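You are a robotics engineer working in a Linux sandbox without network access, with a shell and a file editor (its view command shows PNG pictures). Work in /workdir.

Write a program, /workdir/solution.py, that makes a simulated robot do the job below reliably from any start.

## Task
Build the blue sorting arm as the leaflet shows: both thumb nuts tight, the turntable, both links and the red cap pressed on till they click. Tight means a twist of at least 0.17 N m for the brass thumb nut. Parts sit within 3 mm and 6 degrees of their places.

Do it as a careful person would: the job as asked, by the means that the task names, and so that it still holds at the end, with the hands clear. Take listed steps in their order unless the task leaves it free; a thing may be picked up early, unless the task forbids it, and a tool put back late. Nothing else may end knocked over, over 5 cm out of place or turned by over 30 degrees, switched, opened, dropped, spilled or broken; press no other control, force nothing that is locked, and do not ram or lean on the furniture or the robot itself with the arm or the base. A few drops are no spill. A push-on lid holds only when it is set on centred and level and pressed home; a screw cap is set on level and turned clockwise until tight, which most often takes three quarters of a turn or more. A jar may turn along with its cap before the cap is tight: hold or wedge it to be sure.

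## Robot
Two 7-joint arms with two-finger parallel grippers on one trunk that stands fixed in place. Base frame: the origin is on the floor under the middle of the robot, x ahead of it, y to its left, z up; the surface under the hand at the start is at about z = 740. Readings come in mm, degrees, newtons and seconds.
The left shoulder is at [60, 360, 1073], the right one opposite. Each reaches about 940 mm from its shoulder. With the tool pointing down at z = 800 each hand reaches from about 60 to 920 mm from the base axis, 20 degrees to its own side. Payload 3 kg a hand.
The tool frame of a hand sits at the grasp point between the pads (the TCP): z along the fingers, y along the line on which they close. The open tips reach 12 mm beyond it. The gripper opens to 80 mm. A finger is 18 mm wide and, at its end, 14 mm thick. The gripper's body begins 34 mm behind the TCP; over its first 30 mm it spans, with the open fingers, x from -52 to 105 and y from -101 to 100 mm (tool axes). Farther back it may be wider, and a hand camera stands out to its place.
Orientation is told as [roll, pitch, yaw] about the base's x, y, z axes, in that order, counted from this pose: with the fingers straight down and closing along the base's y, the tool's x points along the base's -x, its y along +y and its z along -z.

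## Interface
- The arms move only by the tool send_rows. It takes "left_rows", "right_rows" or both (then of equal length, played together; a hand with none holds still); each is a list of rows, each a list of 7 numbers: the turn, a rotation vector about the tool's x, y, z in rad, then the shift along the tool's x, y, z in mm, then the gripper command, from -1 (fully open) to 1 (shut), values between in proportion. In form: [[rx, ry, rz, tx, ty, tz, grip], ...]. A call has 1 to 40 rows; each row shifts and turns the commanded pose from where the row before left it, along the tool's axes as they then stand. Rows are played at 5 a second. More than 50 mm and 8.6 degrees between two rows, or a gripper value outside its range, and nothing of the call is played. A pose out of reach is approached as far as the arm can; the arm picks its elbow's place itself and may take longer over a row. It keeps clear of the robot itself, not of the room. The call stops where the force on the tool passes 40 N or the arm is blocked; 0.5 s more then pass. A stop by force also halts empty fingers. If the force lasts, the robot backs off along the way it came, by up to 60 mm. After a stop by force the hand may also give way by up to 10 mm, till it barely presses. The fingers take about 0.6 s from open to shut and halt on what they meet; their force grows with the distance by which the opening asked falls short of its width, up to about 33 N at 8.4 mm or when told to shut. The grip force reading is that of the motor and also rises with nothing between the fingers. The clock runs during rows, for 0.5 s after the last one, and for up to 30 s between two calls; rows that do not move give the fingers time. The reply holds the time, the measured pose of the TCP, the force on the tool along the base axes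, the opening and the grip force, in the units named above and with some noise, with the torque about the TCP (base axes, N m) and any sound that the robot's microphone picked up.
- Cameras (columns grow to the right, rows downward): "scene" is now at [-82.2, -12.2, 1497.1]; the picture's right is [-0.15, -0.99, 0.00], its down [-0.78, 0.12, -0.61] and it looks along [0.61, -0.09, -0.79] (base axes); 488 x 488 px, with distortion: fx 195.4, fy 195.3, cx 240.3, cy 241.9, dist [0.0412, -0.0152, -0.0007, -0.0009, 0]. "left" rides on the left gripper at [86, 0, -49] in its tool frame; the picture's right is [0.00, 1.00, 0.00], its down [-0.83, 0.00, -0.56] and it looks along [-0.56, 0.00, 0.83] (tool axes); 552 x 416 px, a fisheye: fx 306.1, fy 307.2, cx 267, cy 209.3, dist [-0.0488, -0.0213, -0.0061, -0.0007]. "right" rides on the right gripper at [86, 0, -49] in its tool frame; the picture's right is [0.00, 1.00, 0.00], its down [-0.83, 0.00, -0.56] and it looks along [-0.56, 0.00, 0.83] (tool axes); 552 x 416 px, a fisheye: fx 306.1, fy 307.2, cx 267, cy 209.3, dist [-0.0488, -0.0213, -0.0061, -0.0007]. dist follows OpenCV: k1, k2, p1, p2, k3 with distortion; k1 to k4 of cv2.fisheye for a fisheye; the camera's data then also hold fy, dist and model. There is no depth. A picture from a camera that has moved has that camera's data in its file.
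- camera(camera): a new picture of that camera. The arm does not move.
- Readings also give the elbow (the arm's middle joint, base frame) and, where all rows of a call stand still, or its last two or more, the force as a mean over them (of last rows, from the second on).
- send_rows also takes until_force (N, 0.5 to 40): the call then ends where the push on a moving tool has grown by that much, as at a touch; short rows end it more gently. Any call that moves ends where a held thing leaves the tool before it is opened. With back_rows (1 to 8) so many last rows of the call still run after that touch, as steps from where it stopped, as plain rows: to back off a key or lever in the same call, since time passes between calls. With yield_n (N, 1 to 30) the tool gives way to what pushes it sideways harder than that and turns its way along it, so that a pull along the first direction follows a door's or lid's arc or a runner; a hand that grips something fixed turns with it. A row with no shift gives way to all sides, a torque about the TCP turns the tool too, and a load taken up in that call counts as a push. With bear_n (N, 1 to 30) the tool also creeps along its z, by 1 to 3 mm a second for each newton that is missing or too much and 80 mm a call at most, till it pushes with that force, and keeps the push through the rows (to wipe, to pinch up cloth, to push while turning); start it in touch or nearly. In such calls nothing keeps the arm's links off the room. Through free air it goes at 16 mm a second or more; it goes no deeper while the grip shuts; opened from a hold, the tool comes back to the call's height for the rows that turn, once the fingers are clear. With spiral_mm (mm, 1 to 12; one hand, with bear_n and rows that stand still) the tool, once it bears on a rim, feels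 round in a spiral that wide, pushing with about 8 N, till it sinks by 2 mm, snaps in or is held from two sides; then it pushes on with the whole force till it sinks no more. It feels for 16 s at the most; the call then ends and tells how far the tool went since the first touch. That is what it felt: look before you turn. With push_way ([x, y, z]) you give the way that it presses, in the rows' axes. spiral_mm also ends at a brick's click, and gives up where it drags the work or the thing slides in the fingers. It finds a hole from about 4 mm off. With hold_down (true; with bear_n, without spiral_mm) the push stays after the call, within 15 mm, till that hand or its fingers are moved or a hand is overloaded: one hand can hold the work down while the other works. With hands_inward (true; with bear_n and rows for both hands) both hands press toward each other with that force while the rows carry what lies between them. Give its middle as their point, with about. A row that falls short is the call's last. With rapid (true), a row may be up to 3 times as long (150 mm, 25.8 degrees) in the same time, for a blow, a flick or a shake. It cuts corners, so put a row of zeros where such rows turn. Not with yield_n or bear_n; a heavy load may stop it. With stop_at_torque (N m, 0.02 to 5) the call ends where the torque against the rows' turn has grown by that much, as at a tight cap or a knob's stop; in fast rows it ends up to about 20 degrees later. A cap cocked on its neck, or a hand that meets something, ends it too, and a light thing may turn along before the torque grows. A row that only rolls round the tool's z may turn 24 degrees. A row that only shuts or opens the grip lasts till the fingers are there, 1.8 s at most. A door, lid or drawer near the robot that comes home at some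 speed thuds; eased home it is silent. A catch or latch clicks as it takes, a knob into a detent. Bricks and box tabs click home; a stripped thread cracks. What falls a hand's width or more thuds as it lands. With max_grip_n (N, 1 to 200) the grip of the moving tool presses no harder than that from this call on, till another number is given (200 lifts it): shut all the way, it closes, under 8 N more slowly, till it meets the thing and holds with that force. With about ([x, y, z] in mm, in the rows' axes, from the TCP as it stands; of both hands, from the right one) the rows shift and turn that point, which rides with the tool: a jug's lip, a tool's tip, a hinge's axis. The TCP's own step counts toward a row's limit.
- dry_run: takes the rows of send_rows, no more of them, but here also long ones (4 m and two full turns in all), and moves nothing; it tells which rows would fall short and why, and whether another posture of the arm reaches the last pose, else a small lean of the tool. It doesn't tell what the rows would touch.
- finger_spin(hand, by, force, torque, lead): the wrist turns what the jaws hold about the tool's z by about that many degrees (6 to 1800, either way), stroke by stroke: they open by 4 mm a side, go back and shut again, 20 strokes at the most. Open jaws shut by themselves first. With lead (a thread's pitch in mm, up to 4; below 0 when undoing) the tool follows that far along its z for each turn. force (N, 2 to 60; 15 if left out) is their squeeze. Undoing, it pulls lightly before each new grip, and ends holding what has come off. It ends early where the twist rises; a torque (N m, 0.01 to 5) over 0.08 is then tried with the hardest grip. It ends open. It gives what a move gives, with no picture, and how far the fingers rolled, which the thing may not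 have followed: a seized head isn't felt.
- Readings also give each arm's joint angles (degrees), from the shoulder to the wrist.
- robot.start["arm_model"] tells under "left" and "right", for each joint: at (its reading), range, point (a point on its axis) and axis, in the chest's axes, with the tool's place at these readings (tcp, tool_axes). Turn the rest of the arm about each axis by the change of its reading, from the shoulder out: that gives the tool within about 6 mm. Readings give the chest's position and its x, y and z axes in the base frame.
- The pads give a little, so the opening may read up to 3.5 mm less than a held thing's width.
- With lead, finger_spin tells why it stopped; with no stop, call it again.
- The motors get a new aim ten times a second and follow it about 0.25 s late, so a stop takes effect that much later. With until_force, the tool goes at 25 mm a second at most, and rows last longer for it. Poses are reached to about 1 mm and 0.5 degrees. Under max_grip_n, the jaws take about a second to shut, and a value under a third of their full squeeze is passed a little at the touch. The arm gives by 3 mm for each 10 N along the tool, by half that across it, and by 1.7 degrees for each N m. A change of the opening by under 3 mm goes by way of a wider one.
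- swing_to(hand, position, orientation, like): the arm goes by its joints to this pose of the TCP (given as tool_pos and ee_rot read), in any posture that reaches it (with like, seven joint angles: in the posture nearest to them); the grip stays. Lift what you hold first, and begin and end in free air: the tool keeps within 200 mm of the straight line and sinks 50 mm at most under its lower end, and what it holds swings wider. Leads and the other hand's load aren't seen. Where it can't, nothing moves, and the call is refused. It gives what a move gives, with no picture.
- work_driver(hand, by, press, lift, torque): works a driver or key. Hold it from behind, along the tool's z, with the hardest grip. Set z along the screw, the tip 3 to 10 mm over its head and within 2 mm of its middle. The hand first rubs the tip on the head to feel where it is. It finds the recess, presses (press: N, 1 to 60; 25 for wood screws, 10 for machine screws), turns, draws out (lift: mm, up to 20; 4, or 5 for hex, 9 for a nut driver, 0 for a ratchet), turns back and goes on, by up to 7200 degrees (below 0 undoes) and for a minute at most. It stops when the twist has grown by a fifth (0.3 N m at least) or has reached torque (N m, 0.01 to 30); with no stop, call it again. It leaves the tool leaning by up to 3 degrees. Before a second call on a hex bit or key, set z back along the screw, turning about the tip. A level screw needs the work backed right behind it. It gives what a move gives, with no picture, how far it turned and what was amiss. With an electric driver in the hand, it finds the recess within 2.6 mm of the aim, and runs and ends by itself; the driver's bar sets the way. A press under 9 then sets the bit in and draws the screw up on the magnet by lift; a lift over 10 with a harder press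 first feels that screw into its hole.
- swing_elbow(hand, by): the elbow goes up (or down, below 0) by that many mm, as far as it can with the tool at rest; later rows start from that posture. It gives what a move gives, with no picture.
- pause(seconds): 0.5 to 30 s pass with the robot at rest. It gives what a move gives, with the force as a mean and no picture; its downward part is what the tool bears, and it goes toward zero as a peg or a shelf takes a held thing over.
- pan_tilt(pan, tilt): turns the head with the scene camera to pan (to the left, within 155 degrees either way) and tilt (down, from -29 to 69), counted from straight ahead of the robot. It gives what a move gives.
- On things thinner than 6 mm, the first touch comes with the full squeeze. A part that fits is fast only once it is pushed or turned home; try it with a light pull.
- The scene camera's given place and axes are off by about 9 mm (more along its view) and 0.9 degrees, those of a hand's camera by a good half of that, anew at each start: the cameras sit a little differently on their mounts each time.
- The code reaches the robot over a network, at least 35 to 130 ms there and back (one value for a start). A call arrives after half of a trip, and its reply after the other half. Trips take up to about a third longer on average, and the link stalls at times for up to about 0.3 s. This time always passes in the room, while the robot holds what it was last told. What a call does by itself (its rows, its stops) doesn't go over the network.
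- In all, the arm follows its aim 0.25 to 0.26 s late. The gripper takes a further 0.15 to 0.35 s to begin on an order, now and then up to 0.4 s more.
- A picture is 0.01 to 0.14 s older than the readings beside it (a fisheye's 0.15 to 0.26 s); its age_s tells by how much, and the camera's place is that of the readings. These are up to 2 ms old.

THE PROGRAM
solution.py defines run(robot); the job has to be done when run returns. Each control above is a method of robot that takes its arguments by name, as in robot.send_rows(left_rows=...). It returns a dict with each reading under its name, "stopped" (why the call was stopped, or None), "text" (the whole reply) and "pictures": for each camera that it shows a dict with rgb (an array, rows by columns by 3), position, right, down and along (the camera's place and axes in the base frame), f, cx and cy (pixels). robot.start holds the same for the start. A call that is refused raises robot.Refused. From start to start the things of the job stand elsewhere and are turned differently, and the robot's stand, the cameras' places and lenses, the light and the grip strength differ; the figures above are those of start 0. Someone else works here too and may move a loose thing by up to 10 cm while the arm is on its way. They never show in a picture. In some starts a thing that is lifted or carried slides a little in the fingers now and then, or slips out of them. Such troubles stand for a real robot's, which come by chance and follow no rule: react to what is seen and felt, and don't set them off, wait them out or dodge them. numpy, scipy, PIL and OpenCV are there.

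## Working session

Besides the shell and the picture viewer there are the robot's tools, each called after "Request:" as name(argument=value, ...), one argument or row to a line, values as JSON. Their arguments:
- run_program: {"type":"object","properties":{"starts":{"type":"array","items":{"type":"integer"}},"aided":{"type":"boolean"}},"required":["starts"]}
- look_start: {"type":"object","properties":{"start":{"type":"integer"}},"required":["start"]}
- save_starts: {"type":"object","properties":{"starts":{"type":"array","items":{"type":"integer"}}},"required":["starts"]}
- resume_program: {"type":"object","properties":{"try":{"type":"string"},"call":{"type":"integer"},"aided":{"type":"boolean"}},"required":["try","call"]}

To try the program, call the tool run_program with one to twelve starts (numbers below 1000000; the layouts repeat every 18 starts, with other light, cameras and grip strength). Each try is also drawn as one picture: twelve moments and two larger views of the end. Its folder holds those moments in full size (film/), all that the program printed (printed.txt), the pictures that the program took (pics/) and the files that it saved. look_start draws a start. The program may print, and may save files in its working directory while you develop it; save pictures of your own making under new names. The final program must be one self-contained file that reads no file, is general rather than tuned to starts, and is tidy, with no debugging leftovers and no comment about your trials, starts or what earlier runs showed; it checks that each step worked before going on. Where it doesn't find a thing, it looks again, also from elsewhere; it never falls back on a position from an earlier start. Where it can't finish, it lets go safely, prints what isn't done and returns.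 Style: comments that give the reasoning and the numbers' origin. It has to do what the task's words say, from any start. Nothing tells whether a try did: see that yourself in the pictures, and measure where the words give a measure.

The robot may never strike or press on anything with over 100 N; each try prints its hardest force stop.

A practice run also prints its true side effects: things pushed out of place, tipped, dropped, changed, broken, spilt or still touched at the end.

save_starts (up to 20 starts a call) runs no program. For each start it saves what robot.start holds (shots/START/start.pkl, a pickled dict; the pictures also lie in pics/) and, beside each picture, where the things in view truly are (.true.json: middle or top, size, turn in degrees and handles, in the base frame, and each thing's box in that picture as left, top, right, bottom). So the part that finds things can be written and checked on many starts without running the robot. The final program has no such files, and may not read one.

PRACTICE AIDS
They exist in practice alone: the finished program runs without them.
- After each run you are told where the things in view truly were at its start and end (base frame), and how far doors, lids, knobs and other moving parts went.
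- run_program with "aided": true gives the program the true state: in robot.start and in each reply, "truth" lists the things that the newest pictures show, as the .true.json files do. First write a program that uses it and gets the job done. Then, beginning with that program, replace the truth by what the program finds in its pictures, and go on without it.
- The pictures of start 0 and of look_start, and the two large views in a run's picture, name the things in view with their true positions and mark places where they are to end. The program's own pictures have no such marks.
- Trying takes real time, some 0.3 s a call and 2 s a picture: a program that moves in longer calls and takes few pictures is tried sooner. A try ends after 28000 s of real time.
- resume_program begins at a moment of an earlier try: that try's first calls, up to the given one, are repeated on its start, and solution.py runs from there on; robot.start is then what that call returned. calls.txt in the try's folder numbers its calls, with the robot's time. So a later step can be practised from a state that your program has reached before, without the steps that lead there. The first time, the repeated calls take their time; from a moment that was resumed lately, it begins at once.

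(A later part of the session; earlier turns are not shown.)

```bash
cd /workdir; cat src/10_geometry.py src/20_kit.py
```

```text
"""Build the blue sorting arm as its leaflet shows.

The hand cameras are first calibrated on the kit's base.  Then each part, in the leaflet's order,
is found and measured by fitting its model to the pictures, carried with a grip that is clear at
both ends, felt into its place, and looked at again.  A part that lies the wrong way up is first
set down the right way; one that slid, fell or did not go home is found and fitted anew.

Lengths are in mm, angles in degrees, forces in N.  A pose is a 4 x 4 matrix in the base frame.
"""
import collections
import functools
import itertools
import math

import cv2
import numpy as np
from scipy.spatial import ConvexHull, cKDTree
from scipy.spatial.transform import Rotation


class Trouble(Exception):
    """An attempt has failed; after a fresh look another may succeed."""


# --------------------------------------------------------------------------------------------
# Poses
# --------------------------------------------------------------------------------------------

X, Y, Z = np.eye(3)
SAME = np.eye(4)


def norm(v):
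    return np.linalg.norm(v, axis=-1)


def unit(v):
    v = np.asarray(v, float)
    return v / (norm(v)[..., None] + 1e-12)


def angle(a, b):
    return np.degrees(np.arccos(np.clip((unit(a) * unit(b)).sum(-1), -1, 1)))


def bearing(v):
    return np.degrees(np.arctan2(v[..., 1], v[..., 0]))


def frame(axes=None, place=(0, 0, 0)):
    pose = np.eye(4)
    if axes is not None:
        pose[:3, :3] = axes
    pose[:3, 3] = place
    return pose


def shift(*place):
    return frame(None, place if len(place) == 3 else place[0])


def spin(axis, degrees, about=(0, 0, 0)):
    axes = Rotation.from_rotvec(unit(axis) * math.radians(degrees)).as_matrix()
    return frame(axes, about - axes @ about)


YAWS = np.array([spin(Z, yaw) for yaw in range(0, 360, 30)])


def align(a, b, about=(0, 0, 0)):
    """The smallest turn that takes direction a to b."""
    axis = np.cross(unit(a), unit(b))
    if norm(axis) < 1e-6:
        axis = np.cross(a, X if abs(unit(a)[0]) < 0.9 else Y)
    return spin(axis, angle(a, b), about)


def inv(pose):
    return frame(pose[:3, :3].T, -pose[:3, :3].T @ pose[:3, 3])


def apply(pose, points):
    return np.asarray(points) @ pose[:3, :3].T + pose[:3, 3]


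def moved(poses, points):
    """Points under many poses at once."""
    return points @ poses[..., :3, :3].swapaxes(-1, -2) + poses[..., None, :3, 3]


def twist(v):
    """Pose from a shift and a rotation vector (rad); untwist is the reverse."""
    return frame(Rotation.from_rotvec(v[3:]).as_matrix(), v[:3])


def untwist(pose):
    return np.r_[pose[:3, 3], Rotation.from_matrix(pose[:3, :3]).as_rotvec()]


def apart(a, b, point=(0, 0, 0)):
    """Distance (of a point that rides with them) and angle between two poses."""
    cosine = (np.trace(a[:3, :3].T @ b[:3, :3]) - 1) / 2
    return norm(apply(a, point) - apply(b, point)), math.degrees(math.acos(np.clip(cosine, -1, 1)))


def between(a, b, step, turn=8.0):
    """Poses on the straight way from a to b, without a, at most step mm and turn degrees apart."""
    way = untwist(inv(a) @ b)
    count = max(1, math.ceil(max(norm(way[:3]) / step, math.degrees(norm(way[3:])) / turn)))
    return [a @ twist(way * k / count) for k in range(1, count + 1)]


# --------------------------------------------------------------------------------------------
# Shapes: unions of convex prisms with holes
# --------------------------------------------------------------------------------------------

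class Solid:
    """A convex body between two outlines.  Paint only adds edges and colour to a face."""

    def __init__(self, low, high, colour=None, holes=(), smooth=False, paint=False):
        self.low, self.high, self.colour = low, high, colour
        self.holes, self.smooth, self.paint = holes, smooth, paint
        self.corners = np.vstack([low, high])
        end = np.cross(low[1] - low[0], low[2] - low[1])
        normals = unit(np.vstack([np.cross(np.roll(low, -1, 0) - low, high - low), end, end]))
        on = np.vstack([low, low[:1], high[:1]])
        normals *= np.sign(((on - self.corners.mean(0)) * normals).sum(1))[:, None]
        self.planes = np.c_[normals, (normals * on).sum(1)]

    def edges(self, step):
        """Points along the edges, each with the edge's direction."""
        found = [np.zeros((0, 6))]
        if self.smooth:
            for ring in (self.low, self.high):
                middle = ring.mean(0)
                u, v = ring[0] - middle, ring[len(ring) // 4] - middle
                count = max(8, round(2 * math.pi * norm(u) / step))
                a = (np.arange(count)[:, None] + 0.5) * 2 * math.pi / count
                found.append(np.c_[middle + u * np.cos(a) + v * np.sin(a),
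                                   unit(v * np.cos(a) - u * np.sin(a))])
            return np.vstack(found)
        ends = np.vstack([np.roll(self.low, -1, 0), np.roll(self.high, -1, 0), self.high])
        for a, b in zip(np.vstack([self.low, self.high, self.low]), ends):
            count = max(round(norm(b - a) / step), int(norm(b - a) > 2.2))
            along = (np.arange(count)[:, None] + 0.5) / max(count, 1)
            found.append(np.c_[a + (b - a) * along, np.tile(unit(b - a), (count, 1))])
        return np.vstack(found)

    def outline(self):
        """Corners, with points between them on long edges, which a fisheye bends."""
        return np.vstack([self.corners, self.edges(15.0)[:, :3]])

    def skin(self, step):
        """Points on all faces and edges."""
        def spread(a, b):
            count = math.ceil(np.max(norm(b - a)) / step) + 1
            return np.linspace(a, b, count).reshape(-1, 3)

        rims = [spread(ring, np.roll(ring, -1, 0)) for ring in (self.low, self.high)]
        return np.vstack([spread(*rims)] + [spread(rim, rim.mean(0) + 0 * rim) for rim in rims])


def prism(outline, start, end, axis='z', colour=None, **more):
    """An outline drawn out along an axis: (x, y) along z, (x, z) along y."""
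    order = {'z': [0, 1, 2], 'y': [0, 2, 1]}[axis]
    low, high = (np.c_[outline, np.full(len(outline), float(h))][:, order] for h in (start, end))
    return Solid(low, high, colour, **more)


def box(xs, ys, zs, colour=None, **more):
    """Each extent is a pair of limits, or a width about zero."""
    (x0, x1), (y0, y1), zs = (sorted(v) if np.ndim(v) else (-v / 2, v / 2) for v in (xs, ys, zs))
    return prism([(x0, y0), (x1, y0), (x1, y1), (x0, y1)], *zs, 'z', colour, **more)


def rod(diameter, start, end, colour=None, at=(0, 0), axis='z', **more):
    a = np.linspace(0, 2 * math.pi, 24 if diameter > 12 else 12, endpoint=False)
    ring = np.c_[np.cos(a), np.sin(a)] * diameter / 2 + at
    return prism(ring, start, end, axis, colour, smooth=True, **more)


def around(middle, width):
    return middle - width / 2, middle + width / 2


def thin(points, cell):
    """One point of each cell of a grid."""
    return points[np.unique(np.round(points / cell).astype(int), axis=0, return_index=True)[1]]


class Shape:
    """Solids together, with what the cameras and the collision tests need; step is the spacing of points on edges."""

    def __init__(self, solids, step=2.0):
        self.solids, self.step = solids, step
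        self.bodies = [s for s in solids if not s.paint]
        self.holes = [(i, hole) for i, body in enumerate(self.bodies) for hole in body.holes]
        every = self.bodies + [hole for _, hole in self.holes]
        self.planes = np.vstack([s.planes for s in every])
        self.first = np.cumsum([0] + [len(s.planes) for s in every])[:-1]
        self.sign = np.where(np.arange(len(self.planes)) < sum(len(s.planes) for s in self.bodies), 1, -1)
        self.corners = np.vstack([s.corners for s in self.bodies])
        self.low, self.high = self.corners.min(0), self.corners.max(0)
        self.middle = (self.low + self.high) / 2
        self.radius = norm(self.corners - self.middle).max()

    def inside(self, points):
        within = np.maximum.reduceat(points @ self.planes[:, :3].T - self.planes[:, 3], self.first, 1) < 1e-6
        for j, (i, _) in enumerate(self.holes, len(self.bodies)):
            within[:, i] &= ~within[:, j]
        return within[:, :len(self.bodies)].any(1)

    def hides(self, points, eye, slack=0.2):
        """Which points the shape hides from the eye; slack keeps it from hiding its own skin."""
        gap = self.planes[:, 3] - slack * self.sign - points @ self.planes[:, :3].T
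        rate = (eye - points) @ self.planes[:, :3].T + 1e-9
        cut = gap / rate
        enter = np.maximum(np.maximum.reduceat(np.where(rate < 0, cut, -1e9), self.first, 1), 0)
        leave = np.minimum(np.minimum.reduceat(np.where(rate > 0, cut, 1e9), self.first, 1), 1)
        hit = enter < leave
        for j, (i, _) in enumerate(self.holes, len(self.bodies)):
            hit[:, i] &= (enter[:, j] > enter[:, i]) | (leave[:, j] < leave[:, i])
        return hit[:, :len(self.bodies)].any(1)

    def edges(self):
        """True edges only: a small ring round a seam between flush solids lies just half inside."""
        found = []
        a = np.arange(24)[:, None] * math.pi / 12 + 0.1
        for solid in self.solids + [hole for _, hole in self.holes]:
            edge = solid.edges(self.step)
            u = unit(np.cross(edge[:, 3:], (0.31, 0.53, 0.79)))[:, None]
            ring = edge[:, None, :3] + 0.45 * (u * np.cos(a) + np.cross(edge[:, None, 3:], u) * np.sin(a))
            count = self.inside(ring.reshape(-1, 3)).reshape(-1, 24).sum(1)
            found.append(edge[solid.paint | ((count % 24 > 0) & (abs(count - 12) > 1))])
        return np.vstack(found)

    def shafts(self):
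        """Points along the axes of the round bodies, with direction and radius."""
        found = [np.zeros((0, 7))]
        for body in self.bodies:
            if body.smooth:
                a, b = body.low.mean(0), body.high.mean(0)
                count = max(1, round(norm(b - a) / self.step))
                points = a + (b - a) * (np.arange(count)[:, None] + 0.5) / count
                found.append(np.c_[points, np.tile([*unit(b - a), norm(body.low[0] - a)], (count, 1))])
        return np.vstack(found)

    def lines(self, eye):
        """The edges, and the outlines of the round bodies as seen from the eye."""
        middle, axis, radius = self.shafts[:, :3], self.shafts[:, 3:6], self.shafts[:, 6:]
        out = eye - middle
        out -= axis * (out * axis).sum(1, keepdims=True)
        near = np.minimum(radius / (norm(out)[:, None] + 1e-9), 1)
        side = np.cross(axis, unit(out)) * np.sqrt(1 - near ** 2)
        return np.vstack([self.edges] + [np.c_[middle + radius * (unit(out) * near + k * side), axis]
                                         for k in (1, -1)])

    def aspects(self):
        """Directions all round the shape; for each, 64 of the lines seen from there, and their full count."""
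        k = np.arange(200) + 0.5
        ways = np.c_[np.sqrt(1 - (k / 100 - 1) ** 2)[:, None] * np.c_[np.cos(2.4 * k), np.sin(2.4 * k)], k / 100 - 1]
        seen = [lines[~self.hides(lines[:, :3], eye)]
                for eye in self.middle + ways * (200 + self.radius) for lines in [self.lines(eye)]]
        return (ways, np.array([s[np.linspace(0, len(s) - 1, 64).astype(int)] for s in seen]),
                np.array([len(s) for s in seen]))

    def cloud(self):
        """Points on the surface, dense along the edges, for collision tests.  Slabs add edges only."""
        faces = [thin(s.skin(3.0), 5.0) for s in self.bodies if np.sort(np.ptp(s.corners, axis=0))[1] < 100]
        edges = [s.edges(2.5)[:, :3] for s in self.bodies]
        return thin(np.vstack([self.corners] + edges + faces), 1.6)
# --------------------------------------------------------------------------------------------
# The kit.  Sizes were measured in close pictures of the parts.  Each part is drawn as it stands
# in the finished arm, with its origin underneath: x runs from the rest post to the large servo,
# y along the two studs.
# --------------------------------------------------------------------------------------------

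TABLE = 740.0   # from the task
MAT = 9.0       # thickness of the board on which the kit is laid out
BOTH = (1, -1)

BASE = Shape([box((-130, 60), 150, (0, 8), 'white'),
              box(around(10, 48.7), 28.6, (8, 21), 'white', holes=[box(around(10, 41), 21.4, (8, 21))]),
              *[rod(13.8, 8, 44, 'white', (0, 56 * k)) for k in BOTH],
              *[rod(6, 44, 60, 'steel', (0, 56 * k)) for k in BOTH],
              rod(11.8, 8, 55, 'white', (-110, 0)),
              rod(27, 55, 65.5, 'white', (-110, 0), holes=[rod(21, 59, 65.5, None, (-110, 0))])], 3.0)


def slotted_rack(x, y, size, slot):
    return box(around(x, size[0]), around(y, size[1]), (0, size[2]), 'wood',
               holes=[box(around(x, slot[0]), around(y, slot[1]), (0, size[2]))])


# The board and its racks, about the place where the base stands on it.
BOARD = Shape([box((-200, 130), 680, (-MAT, 0), 'board')], 10.0)
RACKS = Shape([*[slotted_rack(60, y, (59.5, 16.3, 11.6), (50.7, 7.7)) for y in (300, 245)],
               *[slotted_rack(75, y, (29.2, 17.2, 19.7), (20.8, 8.6)) for y in (185, 135)],
               *[box(around(-155, 50), around(235 + 35 * k, 7.7), (0, 8), 'wood') for k in BOTH],
               box(around(-20, 21.5), around(-235, 36), (0, 8), 'wood'),
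               *[box(around(90, 21.5), around(-235 + 38 * k, 8), (0, 65), 'wood',
                     holes=[box(around(90, 8), around(-235 + 38 * k, 8), (58, 65))]) for k in BOTH]], 3.0)

# What stands round the board, with some margin: a wall on the right, a cloth and a binder on the left.
SURROUNDS = [box((-1500, 600), (-900, -635), (-800, 1500)), box((-35, 225), (525, 785), (-MAT, 50)),
             box((275, 600), (710, 850), (-MAT, 330))]

# The leaflet, about the middle of its foot; it leans back by 30 degrees.
LEAFLET = Shape([box((0, 3), 424, (0, 340), 'white')], 10.0)
LEAFLET_LEAN = spin(Y, 30)


class Kind:
    """A kind of part.

    spins: into how many equal steps its symmetry about z divides a turn (12 stands for round).
    flips: whether it is the same upside down.
    holds: where the pads can take it: (point, closing axis, width, cost).
    """

    def __init__(self, name, colour, solids, holds, spins=1, flips=False, step=2.0):
        self.name, self.colour, self.holds = name, colour, holds
        self.shape, self.round = Shape(solids, step), spins == 12
        overs = [SAME, spin(Y, 180, self.shape.middle)] if flips else [SAME]
        self.alike = np.array([over @ spin(Z, 360 * k / spins) for over in overs for k in range(spins)])

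    def centre(self):
        """Centre of gravity; steel weighs about six times as much as the plastics."""
        mass = [ConvexHull(s.corners).volume * (6 if s.colour == 'steel' else 1) for s in self.shape.bodies]
        return np.average([s.corners.mean(0) for s in self.shape.bodies], axis=0, weights=mass)

    def rests(self):
        """The poses in which the part lies still on the plane z = 0, the upright one first."""
        found = []
        planes = ConvexHull(self.shape.corners).equations
        for down in planes[np.argsort(planes[:, 2]), :3]:
            if self.round:
                down = np.array([math.hypot(*down[:2]), 0, down[2]])
            if any(angle(self.alike[:, :3, :3] @ down, -pose[2, :3]).min() < 12 for pose in found):
                continue
            pose = self.grounded(align(down, -Z))
            if self.footing(pose) > 0.1 * apply(pose, self.centre)[2]:
                found.append(pose)
        return found

    def lies(self):
        """The poses in which it may be found, and their lean: at rest, or propped on an edge, at any yaw."""
        most = min(54, 900 / self.shape.radius)   # the board's edge props a small part more steeply
        leans = [(0, 0), *itertools.product(np.linspace(0, most, round(most / 18) + 1)[1:], range(0, 360, 60))]
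        poses = [self.grounded(spin(spin(Z, toward)[:3, 0], lean) @ rest)
                 for rest in self.rests for lean, toward in leans]
        yaws = np.array([spin(Z, yaw) for yaw in range(0, 360, 10)])
        return ((yaws[:, None] @ np.array(poses)).reshape(-1, 4, 4),
                np.tile([lean for lean, _ in leans], len(yaws) * len(self.rests)))

    def marrow(self):
        """Points inside the solids that have the part's main colour."""
        points = np.random.default_rng(0).uniform(self.shape.low, self.shape.high, (4000, 3))
        return points[Shape([s for s in self.shape.bodies if s.colour == self.colour]).inside(points)][:24]

    def grounded(self, pose):
        """The pose moved so that the centre of gravity is over the origin and the part touches z = 0."""
        centre = apply(pose, self.centre)
        return shift(-centre[0], -centre[1], -apply(pose, self.shape.corners)[:, 2].min()) @ pose

    def footing(self, pose):
        """How far the centre of gravity lies within the footprint of a grounded pose."""
        corners = apply(pose, self.shape.corners)
        feet = corners[corners[:, 2] < 0.5, :2]
        return -ConvexHull(np.vstack([feet + d for d in 0.01 * np.eye(3, 2)])).equations[:, 2].max()

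    def steepness(self, pose):
        """By how many degrees the part's axis is off upright."""
        return angle(self.alike[:, :3, 2] @ pose[:3, :3].T, Z).min()

    def rolled(self, pose):
        """A round part's pose, turned about its axis so that its y is level, as in its rests."""
        return pose @ spin(Z, bearing(-pose[2, :3])) if self.round else pose

    def levelled(self, pose):
        """The pose tipped about the centre of gravity to the nearest rest."""
        pose = self.rolled(pose)
        downs = np.array([pose[:3, :3] @ same[:3, :3] @ -rest[2, :3] for rest in self.rests for same in self.alike])
        return align(downs[downs[:, 2].argmin()], -Z, apply(pose, self.centre)) @ pose

    def nearest(self, pose, to):
        """Of the poses that put the part just where pose does, the one most like another."""
        options = pose @ self.alike
        best = options[np.argmax((options[:, :3, :3] * to[:3, :3]).sum((1, 2)))]
        if self.round:
            turn = best[:3, :3].T @ to[:3, :3]
            best = best @ spin(Z, math.degrees(math.atan2(turn[1, 0] - turn[0, 1], turn[0, 0] + turn[1, 1])))
        return best


SERVO = Kind('large servo', 'black',
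             [box((-10, 30), 20, (0, 36), 'black'), box((-17, 37), 20, (27, 29.5), 'black'),
              rod(11, 36, 41, 'black'), box(6, 6, (41, 47.5), 'brass'),
              *[box((-8, 28), (10 * k, 10.3 * k), (2, 12), 'red', paint=True) for k in BOTH]],
             [((10, 0, 28), Y, 20, 0), ((10, 0, 18), Y, 20, 0.5), ((10, 0, 14), X, 40, 1),
              ((10, 0, 28.2), X, 54, 1), ((19, 0, 18), Z, 36, 2)])

PLATE = Kind('clamp plate', 'white',
             [box(36, 136, (0, 5), 'white', holes=[rod(14, 0, 5), *[rod(6.7, 0, 5, None, (0, 56 * k)) for k in BOTH]])],
             [((0, 0, 2.5), X, 36, 0), ((0, 20.5, 2.5), X, 36, 0.5), ((0, 40, 2.5), X, 36, 1.5),
              ((8, 25, 2.5), Z, 5, 3)], spins=2, flips=True, step=3.0)

NUT = Kind('thumb nut', 'brass',
           [rod(d, *zs, 'brass', holes=[rod(6.3, *zs)]) for d, zs in ((14.5, (0, 4.6)), (24.5, (4.6, 14.2)))],
           [((0, 0, 9.4), Y, 24.5, 0), ((0, 0, 7), Z, 14.2, 3)], spins=12)

TURNTABLE = Kind('turntable', 'blue',
                 [box(55.7, 84, (0, 6), 'blue', holes=[box(6.5, 6.5, (0, 6))]),
                  *[box(55.7, around(32 * k, 12.5), (6, 20), 'blue', holes=[box(49, around(32 * k, 5.8), (6, 20))])
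                    for k in BOTH]],
                 [((0, 0, 3), X, 56, 0), ((0, 32, 10), X, 56, 3), ((0, 32, 15), Y, 12.8, 3),
                  ((18, 0, 3), Z, 6, 4)], spins=2, step=3.0)

SIDE = Kind('side plate', 'blue',
            [box(48, 5, (0, 17.6), 'blue'), *[box((7 * k, 24 * k), 5, (17.6, 47), 'blue') for k in BOTH],
             *[box((7 * k, 17.8 * k), 5, (47, 57.5), 'blue') for k in BOTH]],
            [((0, 0, 38), X, 48, 0), ((0, 0, 28), X, 48, 0.3), ((15.5, 0, 40), Y, 5, 1.5)], spins=2)

SMALL = Kind('small servo', 'black',
             [box(12.8, (-15.7, 11.2), (0, 28.5), 'black'),
              *[box((6.4 * k, 11.3 * k), (2.9 * j, 5.4 * j), (0, 28.5), 'white') for k in BOTH for j in BOTH],
              rod(11.5, 11.2, 15.3, 'black', (0, 22), 'y'), box(5.7, (15.3, 20.7), around(22, 5.7), 'brass')],
             [((0, -11.5, 20), X, 13, 0), ((0, -11.5, 12), X, 13, 0.5), ((0, 2.5, 22), Y, 36.8, 1.5),
              ((0, 0, 14), X, 23, 2), ((0, -3, 14.3), Z, 28.8, 2)])

BRIDGE = Kind('bridge', 'blue',
              [box(48, 79, (0, 5), 'blue', holes=[box(37, around(32 * k, 6), (0, 5)) for k in BOTH]),
               box(10, 30, (5, 17), 'blue')],
              [((0, 0, 12), X, 10, 0), ((0, 0, 12), Y, 30, 0.5), ((0, 0, 2.5), X, 48, 1.5),
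               ((15, 0, 2.5), Z, 5, 4)], spins=2, step=3.0)

# The link is pressed on at its hole, so a grip costs the more the farther it is from there.
LINK_HOLE = np.array([0, 0, 9.0])
LINK = Kind('link', 'blue',
            [box(18, 6, (0, 71), 'blue', holes=[prism(LINK_HOLE[::2] + [(-3.4, -3.4), (3.4, -3.4), (3.4, 3.4), (-3.4, 3.4)], -3, 3, 'y')]),
             *[prism([(2.7 * k, 71), (9 * k, 71), (9 * k, 84), (5.7 * k, 84)], -3, 3, 'y', 'blue') for k in BOTH]],
            [*[((0, 0, z), Y, 6, z / 20 - 2) for z in (46, 52, 60)],
             *[((0, 0, z), X, 18, z / 12) for z in (12, 24, 36, 48, 60)]], spins=2)

MAGNET = Kind('electromagnet', 'steel', [rod(20, 0, 20, 'steel'), rod(5, 20, 62.5, 'steel')],
              [((0, 0, 34), Y, 5, 0), ((0, 0, 44), Y, 5, 0.5), ((0, 0, 13), Y, 20, 0)],
              spins=12)

HEAD = Kind('wooden head', 'orange', [box(26, 26, (0, 30), 'orange', holes=[rod(6.2, 0, 30)])],
            [((0, 0, 20), Y, 26, 0), ((0, 0, 14), Y, 26, 0.2), ((4, 0, 15), Z, 30, 3)], spins=4, flips=True)

FOREARM = Kind('forearm', 'blue',
               [box(30, 28, (0, 4.5), 'blue', holes=[rod(6.5, 0, 4.5)]), box((60, 70), 20, (24.5, 32), 'blue'),
                *[prism([(15, 0), (117, 46), (117, 59), (15, 10)], 10 * k, 14 * k, 'y', 'blue') for k in BOTH],
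                rod(4.5, -62, 62, 'steel', (109.7, 52), 'y')],
               [((65, 0, 28.5), Y, 28, 0), ((80, 0, 36), Y, 28, 0.5), ((48, 0, 20.5), Y, 28, 1)], step=3.0)

# The gloss on the cap's top makes edges like those of the hole in its underside, so that is told by its shade.
CAP = Kind('red cap', 'red', [rod(15.7, 0, 12.7, 'red')], [((0, 0, 7), Y, 16, 0), ((0, 0, 6.5), Z, 13.4, 3)], spins=12)


class Thing:
    """A shape at a pose; the pose is None while it is not known."""

    def __init__(self, shape, pose=None):
        self.shape, self.pose = shape, pose

    @property
    def middle(self):
        return apply(self.pose, self.shape.middle)

    @property
    def bottom(self):
        return apply(self.pose, self.shape.corners)[:, 2].min()

    @property
    def marks(self):
        """A few points spread over its edges."""
        return apply(self.pose, thin(self.shape.edges[:, :3], self.shape.radius / 3))


class Part(Thing):
    """One part and how it is fitted.

    place: its pose on the base; rack: its pose on the board as the kit is laid out, if it has one.
    way, lead: the direction in which it goes home, and for how far it is guided on that way.
    mates: the parts that decide where it goes, since they have some play on the base.
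    thread: how much of the way it has to be screwed.
    """

    def __init__(self, kind, place, lead, mates=(), rack=None, way=-Z, clicks=False, side=0, thread=0):
        super().__init__(kind.shape)
        self.kind, self.place, self.lead, self.mates = kind, place, lead, mates
        self.rack, self.way, self.clicks, self.thread = rack, way, clicks, thread
        self.name = ('', 'left ', 'right ')[side] + kind.name
        self.fitted = False     # it sits in its place
        self.fast = False       # it has clicked, and must not be pulled at again
        self.balked = False     # it would not go in
        self.last_seen = None   # where to look first when its pose is not known
        self.missing = False    # it has been sought in vain

    @property
    def leeway(self):
        """By what factor its miss may seem too large: pictures err by a millimetre, a click tells more,
        and a nut that seems high has not clamped the plate."""
        return 2.2 if self.fast else 1 if self.thread else 1.3

    def lose(self, place=None):
        self.last_seen = self.middle if place is None else place
        self.pose, self.fitted, self.missing = None, False, False


def leaflet_steps():
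    """The parts in the leaflet's order.  Heights add up from the sizes above."""
    def facing(k):
        return spin(Z, 0 if k > 0 else 180)

    servo = Part(SERVO, shift(0, 0, 8), 13)
    plate = Part(PLATE, shift(0, 0, 44), 17, rack=shift(-155, 235, 8))
    nuts = [Part(NUT, shift(0, 56 * k, 49), 12, side=k, thread=6) for k in BOTH]
    turntable = Part(TURNTABLE, shift(0, 0, 50), 6, [servo], clicks=True)
    sides = [Part(SIDE, shift(0, 32 * k, 56), 14, [turntable], shift(60, y, 0), side=k)
             for k, y in ((-1, 245), (1, 300))]
    smalls = [Part(SMALL, shift(0, 32 * k, 74) @ facing(k), 40, [side], shift(-20, y, 0) @ facing(k), side=k)
              for k, y, side in zip((-1, 1), (215, 290), sides)]
    bridge = Part(BRIDGE, shift(0, 0, 103), 11, sides)
    links = [Part(LINK, shift(0, 50.3 * k, 87), 6, [small], shift(75, y, 0), -k * Y, True, k)
             for k, y, small in zip((-1, 1), (135, 185), smalls)]
    magnet = Part(MAGNET, shift(-110, 0, 59.5), 7)
    head = Part(HEAD, shift(-110, 0, 79), 43, [magnet])
    forearm = Part(FOREARM, shift(-110, 0, 109), 13, [magnet], shift(-20, -235, 8))
    cap = Part(CAP, shift(-110, 0, 115), 7.5, [magnet], clicks=True)
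    return [servo, plate, *nuts, turntable, *sides, *smalls, bridge, *links, magnet, head, forearm, cap]
```

```bash
cd /workdir; cat src/30_arm.py src/40_room.py
```

```text
# --------------------------------------------------------------------------------------------
# The arms
# --------------------------------------------------------------------------------------------

POINTING_DOWN = frame(np.diag([-1.0, 1.0, -1.0]))   # the tool at roll, pitch and yaw zero
WIDEST = 80.0


class Chain:
    """The joints of one arm, to foresee what it can reach and where its links will be."""

    def __init__(self, model, chest):
        self.zero = np.radians(model['at'])
        low, high = np.radians(model['range']).T
        self.middle, self.span = (low + high) / 2, (high - low) / 2
        self.axes = unit(np.array(model['axis']) @ chest[:3, :3].T)
        self.points = apply(chest, model['point'])
        self.tool = chest @ frame(np.array(model['tool_axes']).T, model['tcp'])
        self.cross = np.cross(np.eye(3), self.axes[:, None])
        self.shoulder = self.points[0]
        self.wrist = apply(inv(self.tool), self.points[6])

    def place(self, joints):
        """Axes and points of the joints, and the tool's pose, for many sets of joint angles."""
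        a = (joints - self.zero)[..., None, None]
        turns = np.eye(3) + np.sin(a) * self.cross + (1 - np.cos(a)) * (self.cross @ self.cross)
        axes, points = np.zeros((2, len(joints), 7, 3))
        moved = np.tile(SAME, (len(joints), 1, 1))
        for j in range(7):
            axes[:, j] = moved[:, :3, :3] @ self.axes[j]
            points[:, j] = moved[:, :3, :3] @ self.points[j] + moved[:, :3, 3]
            moved[:, :3, :3] = moved[:, :3, :3] @ turns[:, j]
            moved[:, :3, 3] = points[:, j] - moved[:, :3, :3] @ self.points[j]
        return axes, points, moved @ self.tool

    def miss(self, poses, tools):
        """The shift and turn that are still to go; 300 mm count as much as a radian."""
        turn = Rotation.from_matrix(poses[:, :3, :3] @ tools[:, :3, :3].transpose(0, 2, 1)).as_rotvec()
        return np.c_[(poses[:, :3, 3] - tools[:, :3, 3]) / 300, turn]

    def toward(self, poses, joints, wish):
        """One round of damped least squares; the spare joint moves as near to the wish as it can."""
        axes, points, tools = self.place(joints)
        rates = np.concatenate([np.cross(axes, tools[:, None, :3, 3] - points) / 300, axes], 2)
        left = self.miss(poses, tools) - (wish[:, None] @ rates)[:, 0]
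        gram = rates.transpose(0, 2, 1) @ rates + 2e-4 * np.eye(6)
        step = wish + (rates @ np.linalg.solve(gram, left[..., None]))[..., 0]
        return joints + step * np.minimum(1, 0.4 / (abs(step).max(1, keepdims=True) + 1e-9))

    def spare(self, poses, joints, within=0.01):
        """By how many degrees the joints keep from their limits; -99 where they miss the pose."""
        room = np.degrees(self.span - abs(joints - self.middle))
        # The elbow is straight some 21 degrees before its limit; near there the arm loses its reach.
        room[:, 3] = np.minimum(room[:, 3], np.degrees(joints[:, 3] - self.middle[3] + self.span[3]) - 30)
        room[:, 2] = 75 - np.degrees(abs(joints[:, 2]))   # twisted farther, the elbow sticks out sideways
        return np.where(norm(self.miss(poses, self.place(joints)[2])) < within, room.min(1), -99)

    def solve(self, poses, joints=None):
        """Joint angles for the poses, with the upper arm untwisted and the joints off their limits; and their spare."""
        fresh = joints is None
        if fresh:
            joints = self.upright(poses)
        for _ in range(21 if fresh else 9):
            wish = -0.25 * np.clip((joints - self.middle) / self.span, -1.05, 1.05) ** 9 * (np.arange(7) < 6)
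            wish[:, 2] -= 0.1 * joints[:, 2]
            joints = self.toward(poses, joints, wish)
        if fresh:
            joints = self.middle + (joints - self.middle + math.pi) % (2 * math.pi) - math.pi
        return joints, self.spare(poses, joints)

    def follow(self, poses, joints):
        """The joints as rows will take them through the poses: always by the least change, which lets
        the upper arm twist by some 40 degrees in half a turn of the hand."""
        path = [joints]
        for pose in poses:
            path.append(self.toward(pose[None], path[-1][None], np.zeros((1, 7)))[0])
        return np.array(path[1:])

    def upright(self, poses):
        """First guesses: the posture of the start, swung toward the wrist and rolled like the tool."""
        joints = np.tile(self.zero, (len(poses), 1))
        wrists = poses[:, :3, :3] @ self.wrist + poses[:, :3, 3]
        swing = np.radians(bearing(wrists - self.shoulder) - bearing(self.tool[:3, 3] - self.shoulder))
        turn = poses[:, :3, :3] @ self.tool[:3, :3].T
        roll = np.arctan2(turn[:, 1, 0] - turn[:, 0, 1], turn[:, 0, 0] + turn[:, 1, 1])
        joints[:, 0] += swing * np.sign(self.axes[0, 2])
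        joints[:, 6] += (roll - swing) * np.sign(self.axes[6, 2])
        return joints

    def balls(self, joints):
        """Centres of balls of radius LINK_RADIUS that cover the links from the gripper to the shoulder."""
        _, points, tool = self.place(joints)
        flange = tool[:, :3, 3] - 125 * tool[:, :3, 2]
        stations = [flange, points[:, 6], points[:, 4], points[:, 3], points[:, 0]]
        return np.concatenate([np.linspace(a, b, n, endpoint=False, axis=1)
                               for a, b, n in zip(stations, stations[1:], (2, 2, 6, 4))], 1)


LINK_RADIUS = 62.0


@functools.lru_cache(maxsize=256)
def hand_boxes(inner, outer, sweep=0):
    """The gripper as boxes (middles, half sizes) in tool axes; y stands for both sides.

    The fingers cover all openings from inner to outer; sweep draws the hand out backward, to
    cover its way in.  Sizes are from the task, the fingers' bend from a picture.
    """
    a, b = inner / 2, outer / 2
    limits = np.array([[(-9, 9), (a, b + 14), (-11, 12)],
                       [(-9.5, 9.5), (a + 2, b + 22), (-22, -11)],
                       [(-10, 10), (a + 12, b + 27), (-34, -22)],
                       [(-32, 32), (-101, 101), (-100, -34)],
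                       [(-52, 0), (-20, 20), (-92, -48)],
                       [(0, 105), (-17, 17), (-100, -34)]], float)
    limits[:, 2, 0] -= sweep
    return limits.mean(2), np.diff(limits)[..., 0] / 2


def hand_corners(boxes):
    corners = boxes[0][:, None] + boxes[1][:, None] * np.array(list(itertools.product(BOTH, repeat=3)))
    return np.vstack([corners.reshape(-1, 3), corners[:3].reshape(-1, 3) * (1, -1, 1)])


def hand_gap(tools, boxes, points):
    """For each tool pose, how far the nearest of the points stays outside the hand."""
    gaps = np.full(len(tools), 99.0)
    if len(points):
        points = points.T.astype(np.float32)
        for i in range(0, len(tools), 32):
            back = tools[i:i + 32, :3, :3].transpose(0, 2, 1).astype(np.float32)
            local = back @ points - back @ tools[i:i + 32, :3, 3:].astype(np.float32)
            x, y, z = local[:, 0], abs(local[:, 1]), local[:, 2]
            for middle, half in zip(boxes[0].tolist(), boxes[1].tolist()):
                out = np.maximum(np.maximum(abs(x - middle[0]) - half[0], abs(y - middle[1]) - half[1]),
                                 abs(z - middle[2]) - half[2])
                gaps[i:i + 32] = np.minimum(gaps[i:i + 32], out.min(1))
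    return gaps


class Arm:
    """One arm with its latest readings, its camera, and the part it holds."""

    def __init__(self, robot, side):
        start = robot.start
        self.robot, self.side = robot, side
        self.chain = Chain(start['arm_model'][side], frame(np.array(start['chest axes']).T, start['chest position']))
        self.part = None     # the part in the fingers
        self.hold = None     # its pose in tool axes
        self.held_width = 0.0
        self.shunned = []    # tool poses at which an attempt has failed
        self.clicked = False
        self.read(start)
        self.aim = self.pose
        self.asked = self.opening
        self.camera = Camera(start['pictures'][side], self.pose)

    def read(self, reply):
        def value(name):
            return np.array(reply[f'{self.side}_{name}'], float)

        self.pose = frame(Rotation.from_euler('xyz', value('ee_rot'), degrees=True).as_matrix(),
                          value('tool_pos')) @ POINTING_DOWN
        self.joints = np.radians(value('joint angles'))
        self.force = value('mean force' if f'{self.side}_mean force' in reply else 'force')
        self.torque, self.opening = value('ft_torque'), float(value('opening'))
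        self.stopped = reply.get('stopped') or ''
        self.clicked |= any(word in str(reply.get('heard')) for word in ('snap', 'click'))

    def hand(self, own):
        """The gripper as it blocks the view of its own camera, or of the other."""
        return Thing(hand_shape(round(self.opening), own), self.pose)

    def rows(self, poses):
        grip = float(np.clip(1 - 2 * self.asked / WIDEST, -1, 1))
        steps = [untwist(inv(a) @ b).tolist() for a, b in zip([self.aim, *poses], poses)]
        return {self.side + '_rows': [[*step[3:], *step[:3], grip] for step in steps]}

    def near(self, pose, distance, turn):
        return all(np.less(apart(self.pose, pose), (distance, turn)))

    def play(self, poses, **options):
        self.read(self.robot.send_rows(**self.rows(poses), **options))
        self.aim = poses[-1]

    def send(self, poses=(), still=2, **options):
        """Go through the poses, then stand still for some rows, since the arm follows late."""
        poses = [*poses] + [poses[-1] if len(poses) else self.aim] * still
        for i in range(0, len(poses), 40):
            self.play(poses[i:i + 40], **options)
            if self.stopped:
                break
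        for _ in range(2):
            if not (self.stopped or options or self.near(self.aim, 2.5, 1.5)):
                self.play([self.aim] * 2)
        # The joints stick and slip by about a millimetre round the commanded pose.  Taking
        # half of the miss into the aim removes a steady offset without chasing that scatter.
        if self.stopped or 'bear_n' in options or not self.near(self.aim, 5, 3):
            self.aim = self.pose
        else:
            self.aim = self.aim @ twist(untwist(inv(self.aim) @ self.pose) / 2)
        self.mind_load()

    def swing(self, joints):
        """Go to a posture by the joints; False if the robot refuses."""
        pose = self.chain.place(joints[None])[2][0]
        turn = Rotation.from_matrix((pose @ POINTING_DOWN)[:3, :3]).as_euler('xyz', degrees=True)
        try:
            self.read(self.robot.swing_to(hand=self.side, position=pose[:3, 3].tolist(), orientation=turn.tolist(),
                                          like=np.degrees(joints).tolist()))
        except self.robot.Refused:
            return False
        self.aim = self.pose
        self.mind_load()
        return not self.stopped

    def mind_load(self):
        """Notice a part that has left the fingers, or that they have caught again by a narrower end."""
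        if self.part and ('held thing left' in self.stopped or self.opening < self.held_width - 3):
            self.play([self.aim] * 3)   # time for the fingers to shut
            self.held_width = self.opening
            if self.opening > 1.5:
                raise Trouble('it has slid in the fingers')
            self.part.lose(apply(self.pose @ self.hold, self.part.shape.middle))
            self.part = None
            raise Trouble('it slipped out of the fingers')

    def reaches(self, poses):
        """Ask the robot whether it can go through the poses."""
        poses = poses[:-1][::math.ceil(len(poses) / 36)] + poses[-1:]
        return 'every row is in reach' in self.robot.dry_run(**self.rows(poses))['text']

    def glide(self, pose, step=8.0, **options):
        """A straight move.  The usual 8 mm a row is slow enough for the force stop to keep a bump light."""
        self.send(between(self.aim, pose, step), **options)

    def settle(self, pose, within=0.6, tries=4):
        """Repeat a short move till the scatter of the joints happens to be small."""
        for _ in range(tries):
            if self.near(pose, within, 0.6):
                break
            self.aim = self.pose @ twist(untwist(inv(self.pose) @ self.aim) * 0.4)
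            self.glide(pose)

    def bear(self, way, force, **options):
        """Creep along a direction till the tool pushes with that force."""
        self.send(still=4, bear_n=force, push_way=(way @ self.aim[:3, :3]).tolist(), **options)

    def open(self, width):
        self.asked = min(width, WIDEST)
        self.send(still=1)
# --------------------------------------------------------------------------------------------
# What is known of the room, and ways through it
# --------------------------------------------------------------------------------------------

class Room:
    def __init__(self, arms):
        self.arms = arms
        self.base, self.board, self.racks, self.leaflet = (Thing(s) for s in (BASE, BOARD, RACKS, LEAFLET))
        self.parts = leaflet_steps()

    def other(self, arm):
        return self.arms[arm is self.arms[0]]

    def things(self, but=None):
        """All that stands at a known place."""
        held = [arm.part for arm in self.arms]
        return [t for t in (self.base, self.board, self.racks, self.leaflet, *self.parts)
                if t.pose is not None and t is not but and t not in held]

    def cloud(self, near, reach, but=None):
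        """Surface points of the things, as far as they are within reach of any of the near points."""
        points = np.vstack([np.zeros((0, 3))] + [apply(t.pose, t.shape.cloud) for t in self.things(but)])
        return points[np.isfinite(cKDTree(near).query(points, distance_upper_bound=reach)[0])]

    def lost(self):
        return [part for part in self.parts if part.pose is None and not part.missing]

    def built(self):
        return [self.base] + [part for part in self.parts if part.fitted]

    def goal(self, part, back=0):
        """Where a part belongs, or so many mm before that on its way in.

        Its mates have some play, so they tell where it goes and, unless round, how it is turned.
        Its height is better known from the sizes than from pictures.
        """
        place = shift(-back * part.way) @ part.place
        guides = [mate.pose @ inv(mate.place) for mate in part.mates]
        turns = [guide for guide, mate in zip(guides, part.mates) if not mate.kind.round] or [self.base.pose]
        x, y, _ = np.mean([apply(guide, place[:3, 3]) for guide in guides or [self.base.pose]], 0)
        axes = spin(Z, bearing(sum(turn[:3, 0] for turn in turns))) @ place
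        return frame(axes[:3, :3], (x, y, TABLE + MAT + place[2, 3]))

    def nests(self, part):
        """The poses in which a part is held up: in its rack, and in its place once its turn has come."""
        due = all(p.fitted or p.kind is part.kind for p in self.parts[:self.parts.index(part)])
        return [self.base.pose @ pose for pose in (part.rack, part.place if due else None) if pose is not None]

    def off_goal(self, part, back=0):
        """Distance and angle by which a part is off its place."""
        goal = self.goal(part, back)
        return np.array(apart(part.kind.nearest(part.pose, goal), goal, part.kind.centre))

    def slab_gap(self, points, wary=True):
        """How far points stay from the table, the board and its surrounds, the base's plate and the leaflet.

        While a part's place is not known, all below the top of the tallest part counts as solid.
        """
        gap = points[..., 2] - TABLE - (85 if wary and self.lost() else 0)
        slabs = [(thing.pose, thing.shape.bodies[0]) for thing in (self.board, self.base, self.leaflet)]
        for pose, slab in slabs + [(self.board.pose, slab) for slab in SURROUNDS]:
            if pose is not None:
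                local = apply(inv(pose), points) - slab.corners.mean(0)
                gap = np.minimum(gap, (abs(local) - np.ptp(slab.corners, axis=0) / 2).max(-1))
        return gap

    def floor(self, point):
        """Height of the table, board or base's plate under a point."""
        heights = TABLE + np.arange(20, -1, -0.5)
        column = np.c_[np.tile(point[:2], (len(heights), 1)), heights]
        return heights[np.argmax(self.slab_gap(column, False) <= 0.25)]

    def corner_gap(self, tools, corners):
        return self.slab_gap(moved(tools, corners)).min(-1)

    def parking(self, arm):
        """Where an idle hand waits: beside the board, as far out as the wall allows, clear of the other arm and the view."""
        side = np.sign(arm.chain.shoulder[1])
        out = 430 if self.board.pose is None else np.clip(500 + side * self.board.pose[1, 3], 400, 600)
        return shift(370, side * out, 1080) @ POINTING_DOWN

    def link_gap(self, arm, joints, other_joints):
        """How far the links behind the gripper stay from the things, and the whole arm from the other one."""
        balls = arm.chain.balls(joints)
        gap = self.slab_gap(balls) - LINK_RADIUS
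        low = balls[..., 2] < TABLE + 260   # nothing but the leaflet is higher than 180
        if low.any():
            points = self.cloud(balls[low], 120)
            if len(points):
                gap[low] = np.minimum(gap[low], cKDTree(points).query(balls[low])[0] - LINK_RADIUS)
        mine, theirs = (np.concatenate([a.chain.balls(q), self.hand_balls(a, q)], 1)
                        for a, q in ((arm, joints), (self.other(arm), other_joints[None])))
        return np.minimum(gap.min(1), norm(mine[:, :, None] - theirs[0]).min((1, 2)) - 2 * LINK_RADIUS - 15)

    @staticmethod
    def hand_balls(arm, joints):
        return moved(arm.chain.place(joints)[2], np.array([(0, 55, -65), (0, -55, -65), (55, 0, -65), (0, 0, -35)]))

    def gaps(self, arm, tools, joints):
        """Clearance of the whole arm, and of the part it holds, at each tool pose."""
        boxes = hand_boxes(0, round(max(arm.opening, arm.asked)))
        points = self.cloud(tools[:, :3, 3] - 30 * tools[:, :3, 2], 175)
        gap = np.minimum.reduce([hand_gap(tools, boxes, points), self.corner_gap(tools, hand_corners(boxes)),
                                 self.link_gap(arm, joints, self.other(arm).joints)])
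        if arm.part:
            load = apply(arm.hold, thin(arm.part.shape.cloud, 5.0))
            gap = np.minimum(gap, self.corner_gap(tools, load))
            if len(points):
                gap = np.minimum(gap, cKDTree(points).query(moved(tools, load), distance_upper_bound=60)[0].min(1))
        return gap

    def routes(self, arm, end):
        """Clear ways to a tool pose: straight, then over ever higher arches; by rows, then with swings.

        Each is (poses for rows, postures to swing through, poses for more rows).
        """
        chain, start = arm.chain, arm.aim
        posture, spare = chain.solve(end[None])
        low, top = sorted((start[2, 3], end[2, 3]))
        heights = [low + lift for lift in (50, 110) if low + lift < top - 30] + [top]
        heights += [top + lift for lift in (30, 70, 120, 190) if top + lift < 1160]
        arches = [[shift(0, 0, max(height - pose[2, 3], 0)) @ pose for pose in (start, end)] for height in heights]
        for swung, (a, b) in itertools.product((False, True), [(start, end), *arches] if spare[0] > 0 else []):
            up, down = [start, *between(start, a, 11)], between(b, end, 11)
            rising, over = chain.follow(up, arm.joints), chain.solve(b[None], posture)[0][0]
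            # Turning as the joints would, rather than the short way, keeps the wrist within its range.
            count = 2 + int(max(norm(b[:3, 3] - a[:3, 3]) / 11, np.degrees(abs(over - rising[-1])).sum() / 5))
            crossing = np.linspace(rising[-1], over, count)
            across = chain.place(crossing)[2]
            if not swung:
                across[:, :3, 3] = np.linspace(a[:3, 3], b[:3, 3], count)
                crossing = chain.follow(across, rising[-1])
            tools = np.array([*up, *across, *down])
            joints = np.vstack([rising, crossing, chain.follow(down, crossing[-1])])
            # The robot can shift a few degrees from a joint at its limit to the others.
            if chain.spare(tools, joints, 0.03)[len(up) + 3:].min(initial=0) < -5:
                continue
            # An upper arm twisted by 90 degrees flips over as it passes upright; rows must keep well short of that.
            if not swung and (abs(joints[:, 2]).max() > math.radians(48) or abs(joints[-1] - posture).max() > math.radians(38)):
                continue
            gap = self.gaps(arm, tools, joints)
            # 16 mm of room on the way, twice that in a swing; near its ends rather less than they have themselves.
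            gone = np.cumsum(np.r_[0, norm(np.diff(tools[:, :3, 3], axis=0))])
            wanted = np.minimum(*(min(own - 1, 0.6 * own) + 0.1 * np.maximum(far - 15, 0)
                                  for own, far in ((gap[0], gone), (gap[-1], gone[-1] - gone))))
            first, last = len(up), len(up) + count - 1
            if (gap < np.minimum(wanted, 16)).any() or (swung and gap[first:last + 1].min() < 32):
                continue
            if swung:   # in pieces, since a long swing would stray farther from the straight line than the robot allows
                pieces = 1 + int(abs(over - rising[-1])[:6].max() / math.radians(50))
                yield (self.paced(tools[:first], gap), np.linspace(rising[-1], over, pieces + 1)[1:],
                       self.paced(tools[last:], gap[last:]))
            else:
                yield self.paced(tools, gap), [], []

    @staticmethod
    def paced(tools, gap):
        """Thin a dense way out to rows: long ones in the open, short ones near things."""
        kept = [0]
        for i in range(1, len(tools) - 1):
            distance, turn = apart(tools[kept[-1]], tools[i + 1])
            if distance > np.clip(gap[kept[-1]:i + 3].min(), 12, 46) or turn > 8.2:
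                kept.append(i)
        return [tools[i] for i in kept[1:]] + [tools[-1]]

    def travel(self, arm, pose):
        """Take the hand to a pose by a clear way; False where there is none."""
        def walk(way):
            if not arm.reaches(way):
                return False
            arm.send([p for a, b in zip([arm.aim, *way], way) for p in between(a, b, 48, 8.4)])
            if arm.stopped or not arm.near(way[-1], 20, 6):
                raise Trouble(f'the {arm.side} hand was stopped on its way ({arm.stopped or "out of reach"})')
            return True

        for first, postures, last in self.routes(arm, pose):
            if walk(first):
                return not last or (all(arm.swing(joints) for joints in postures) and walk(last))
        return False
```

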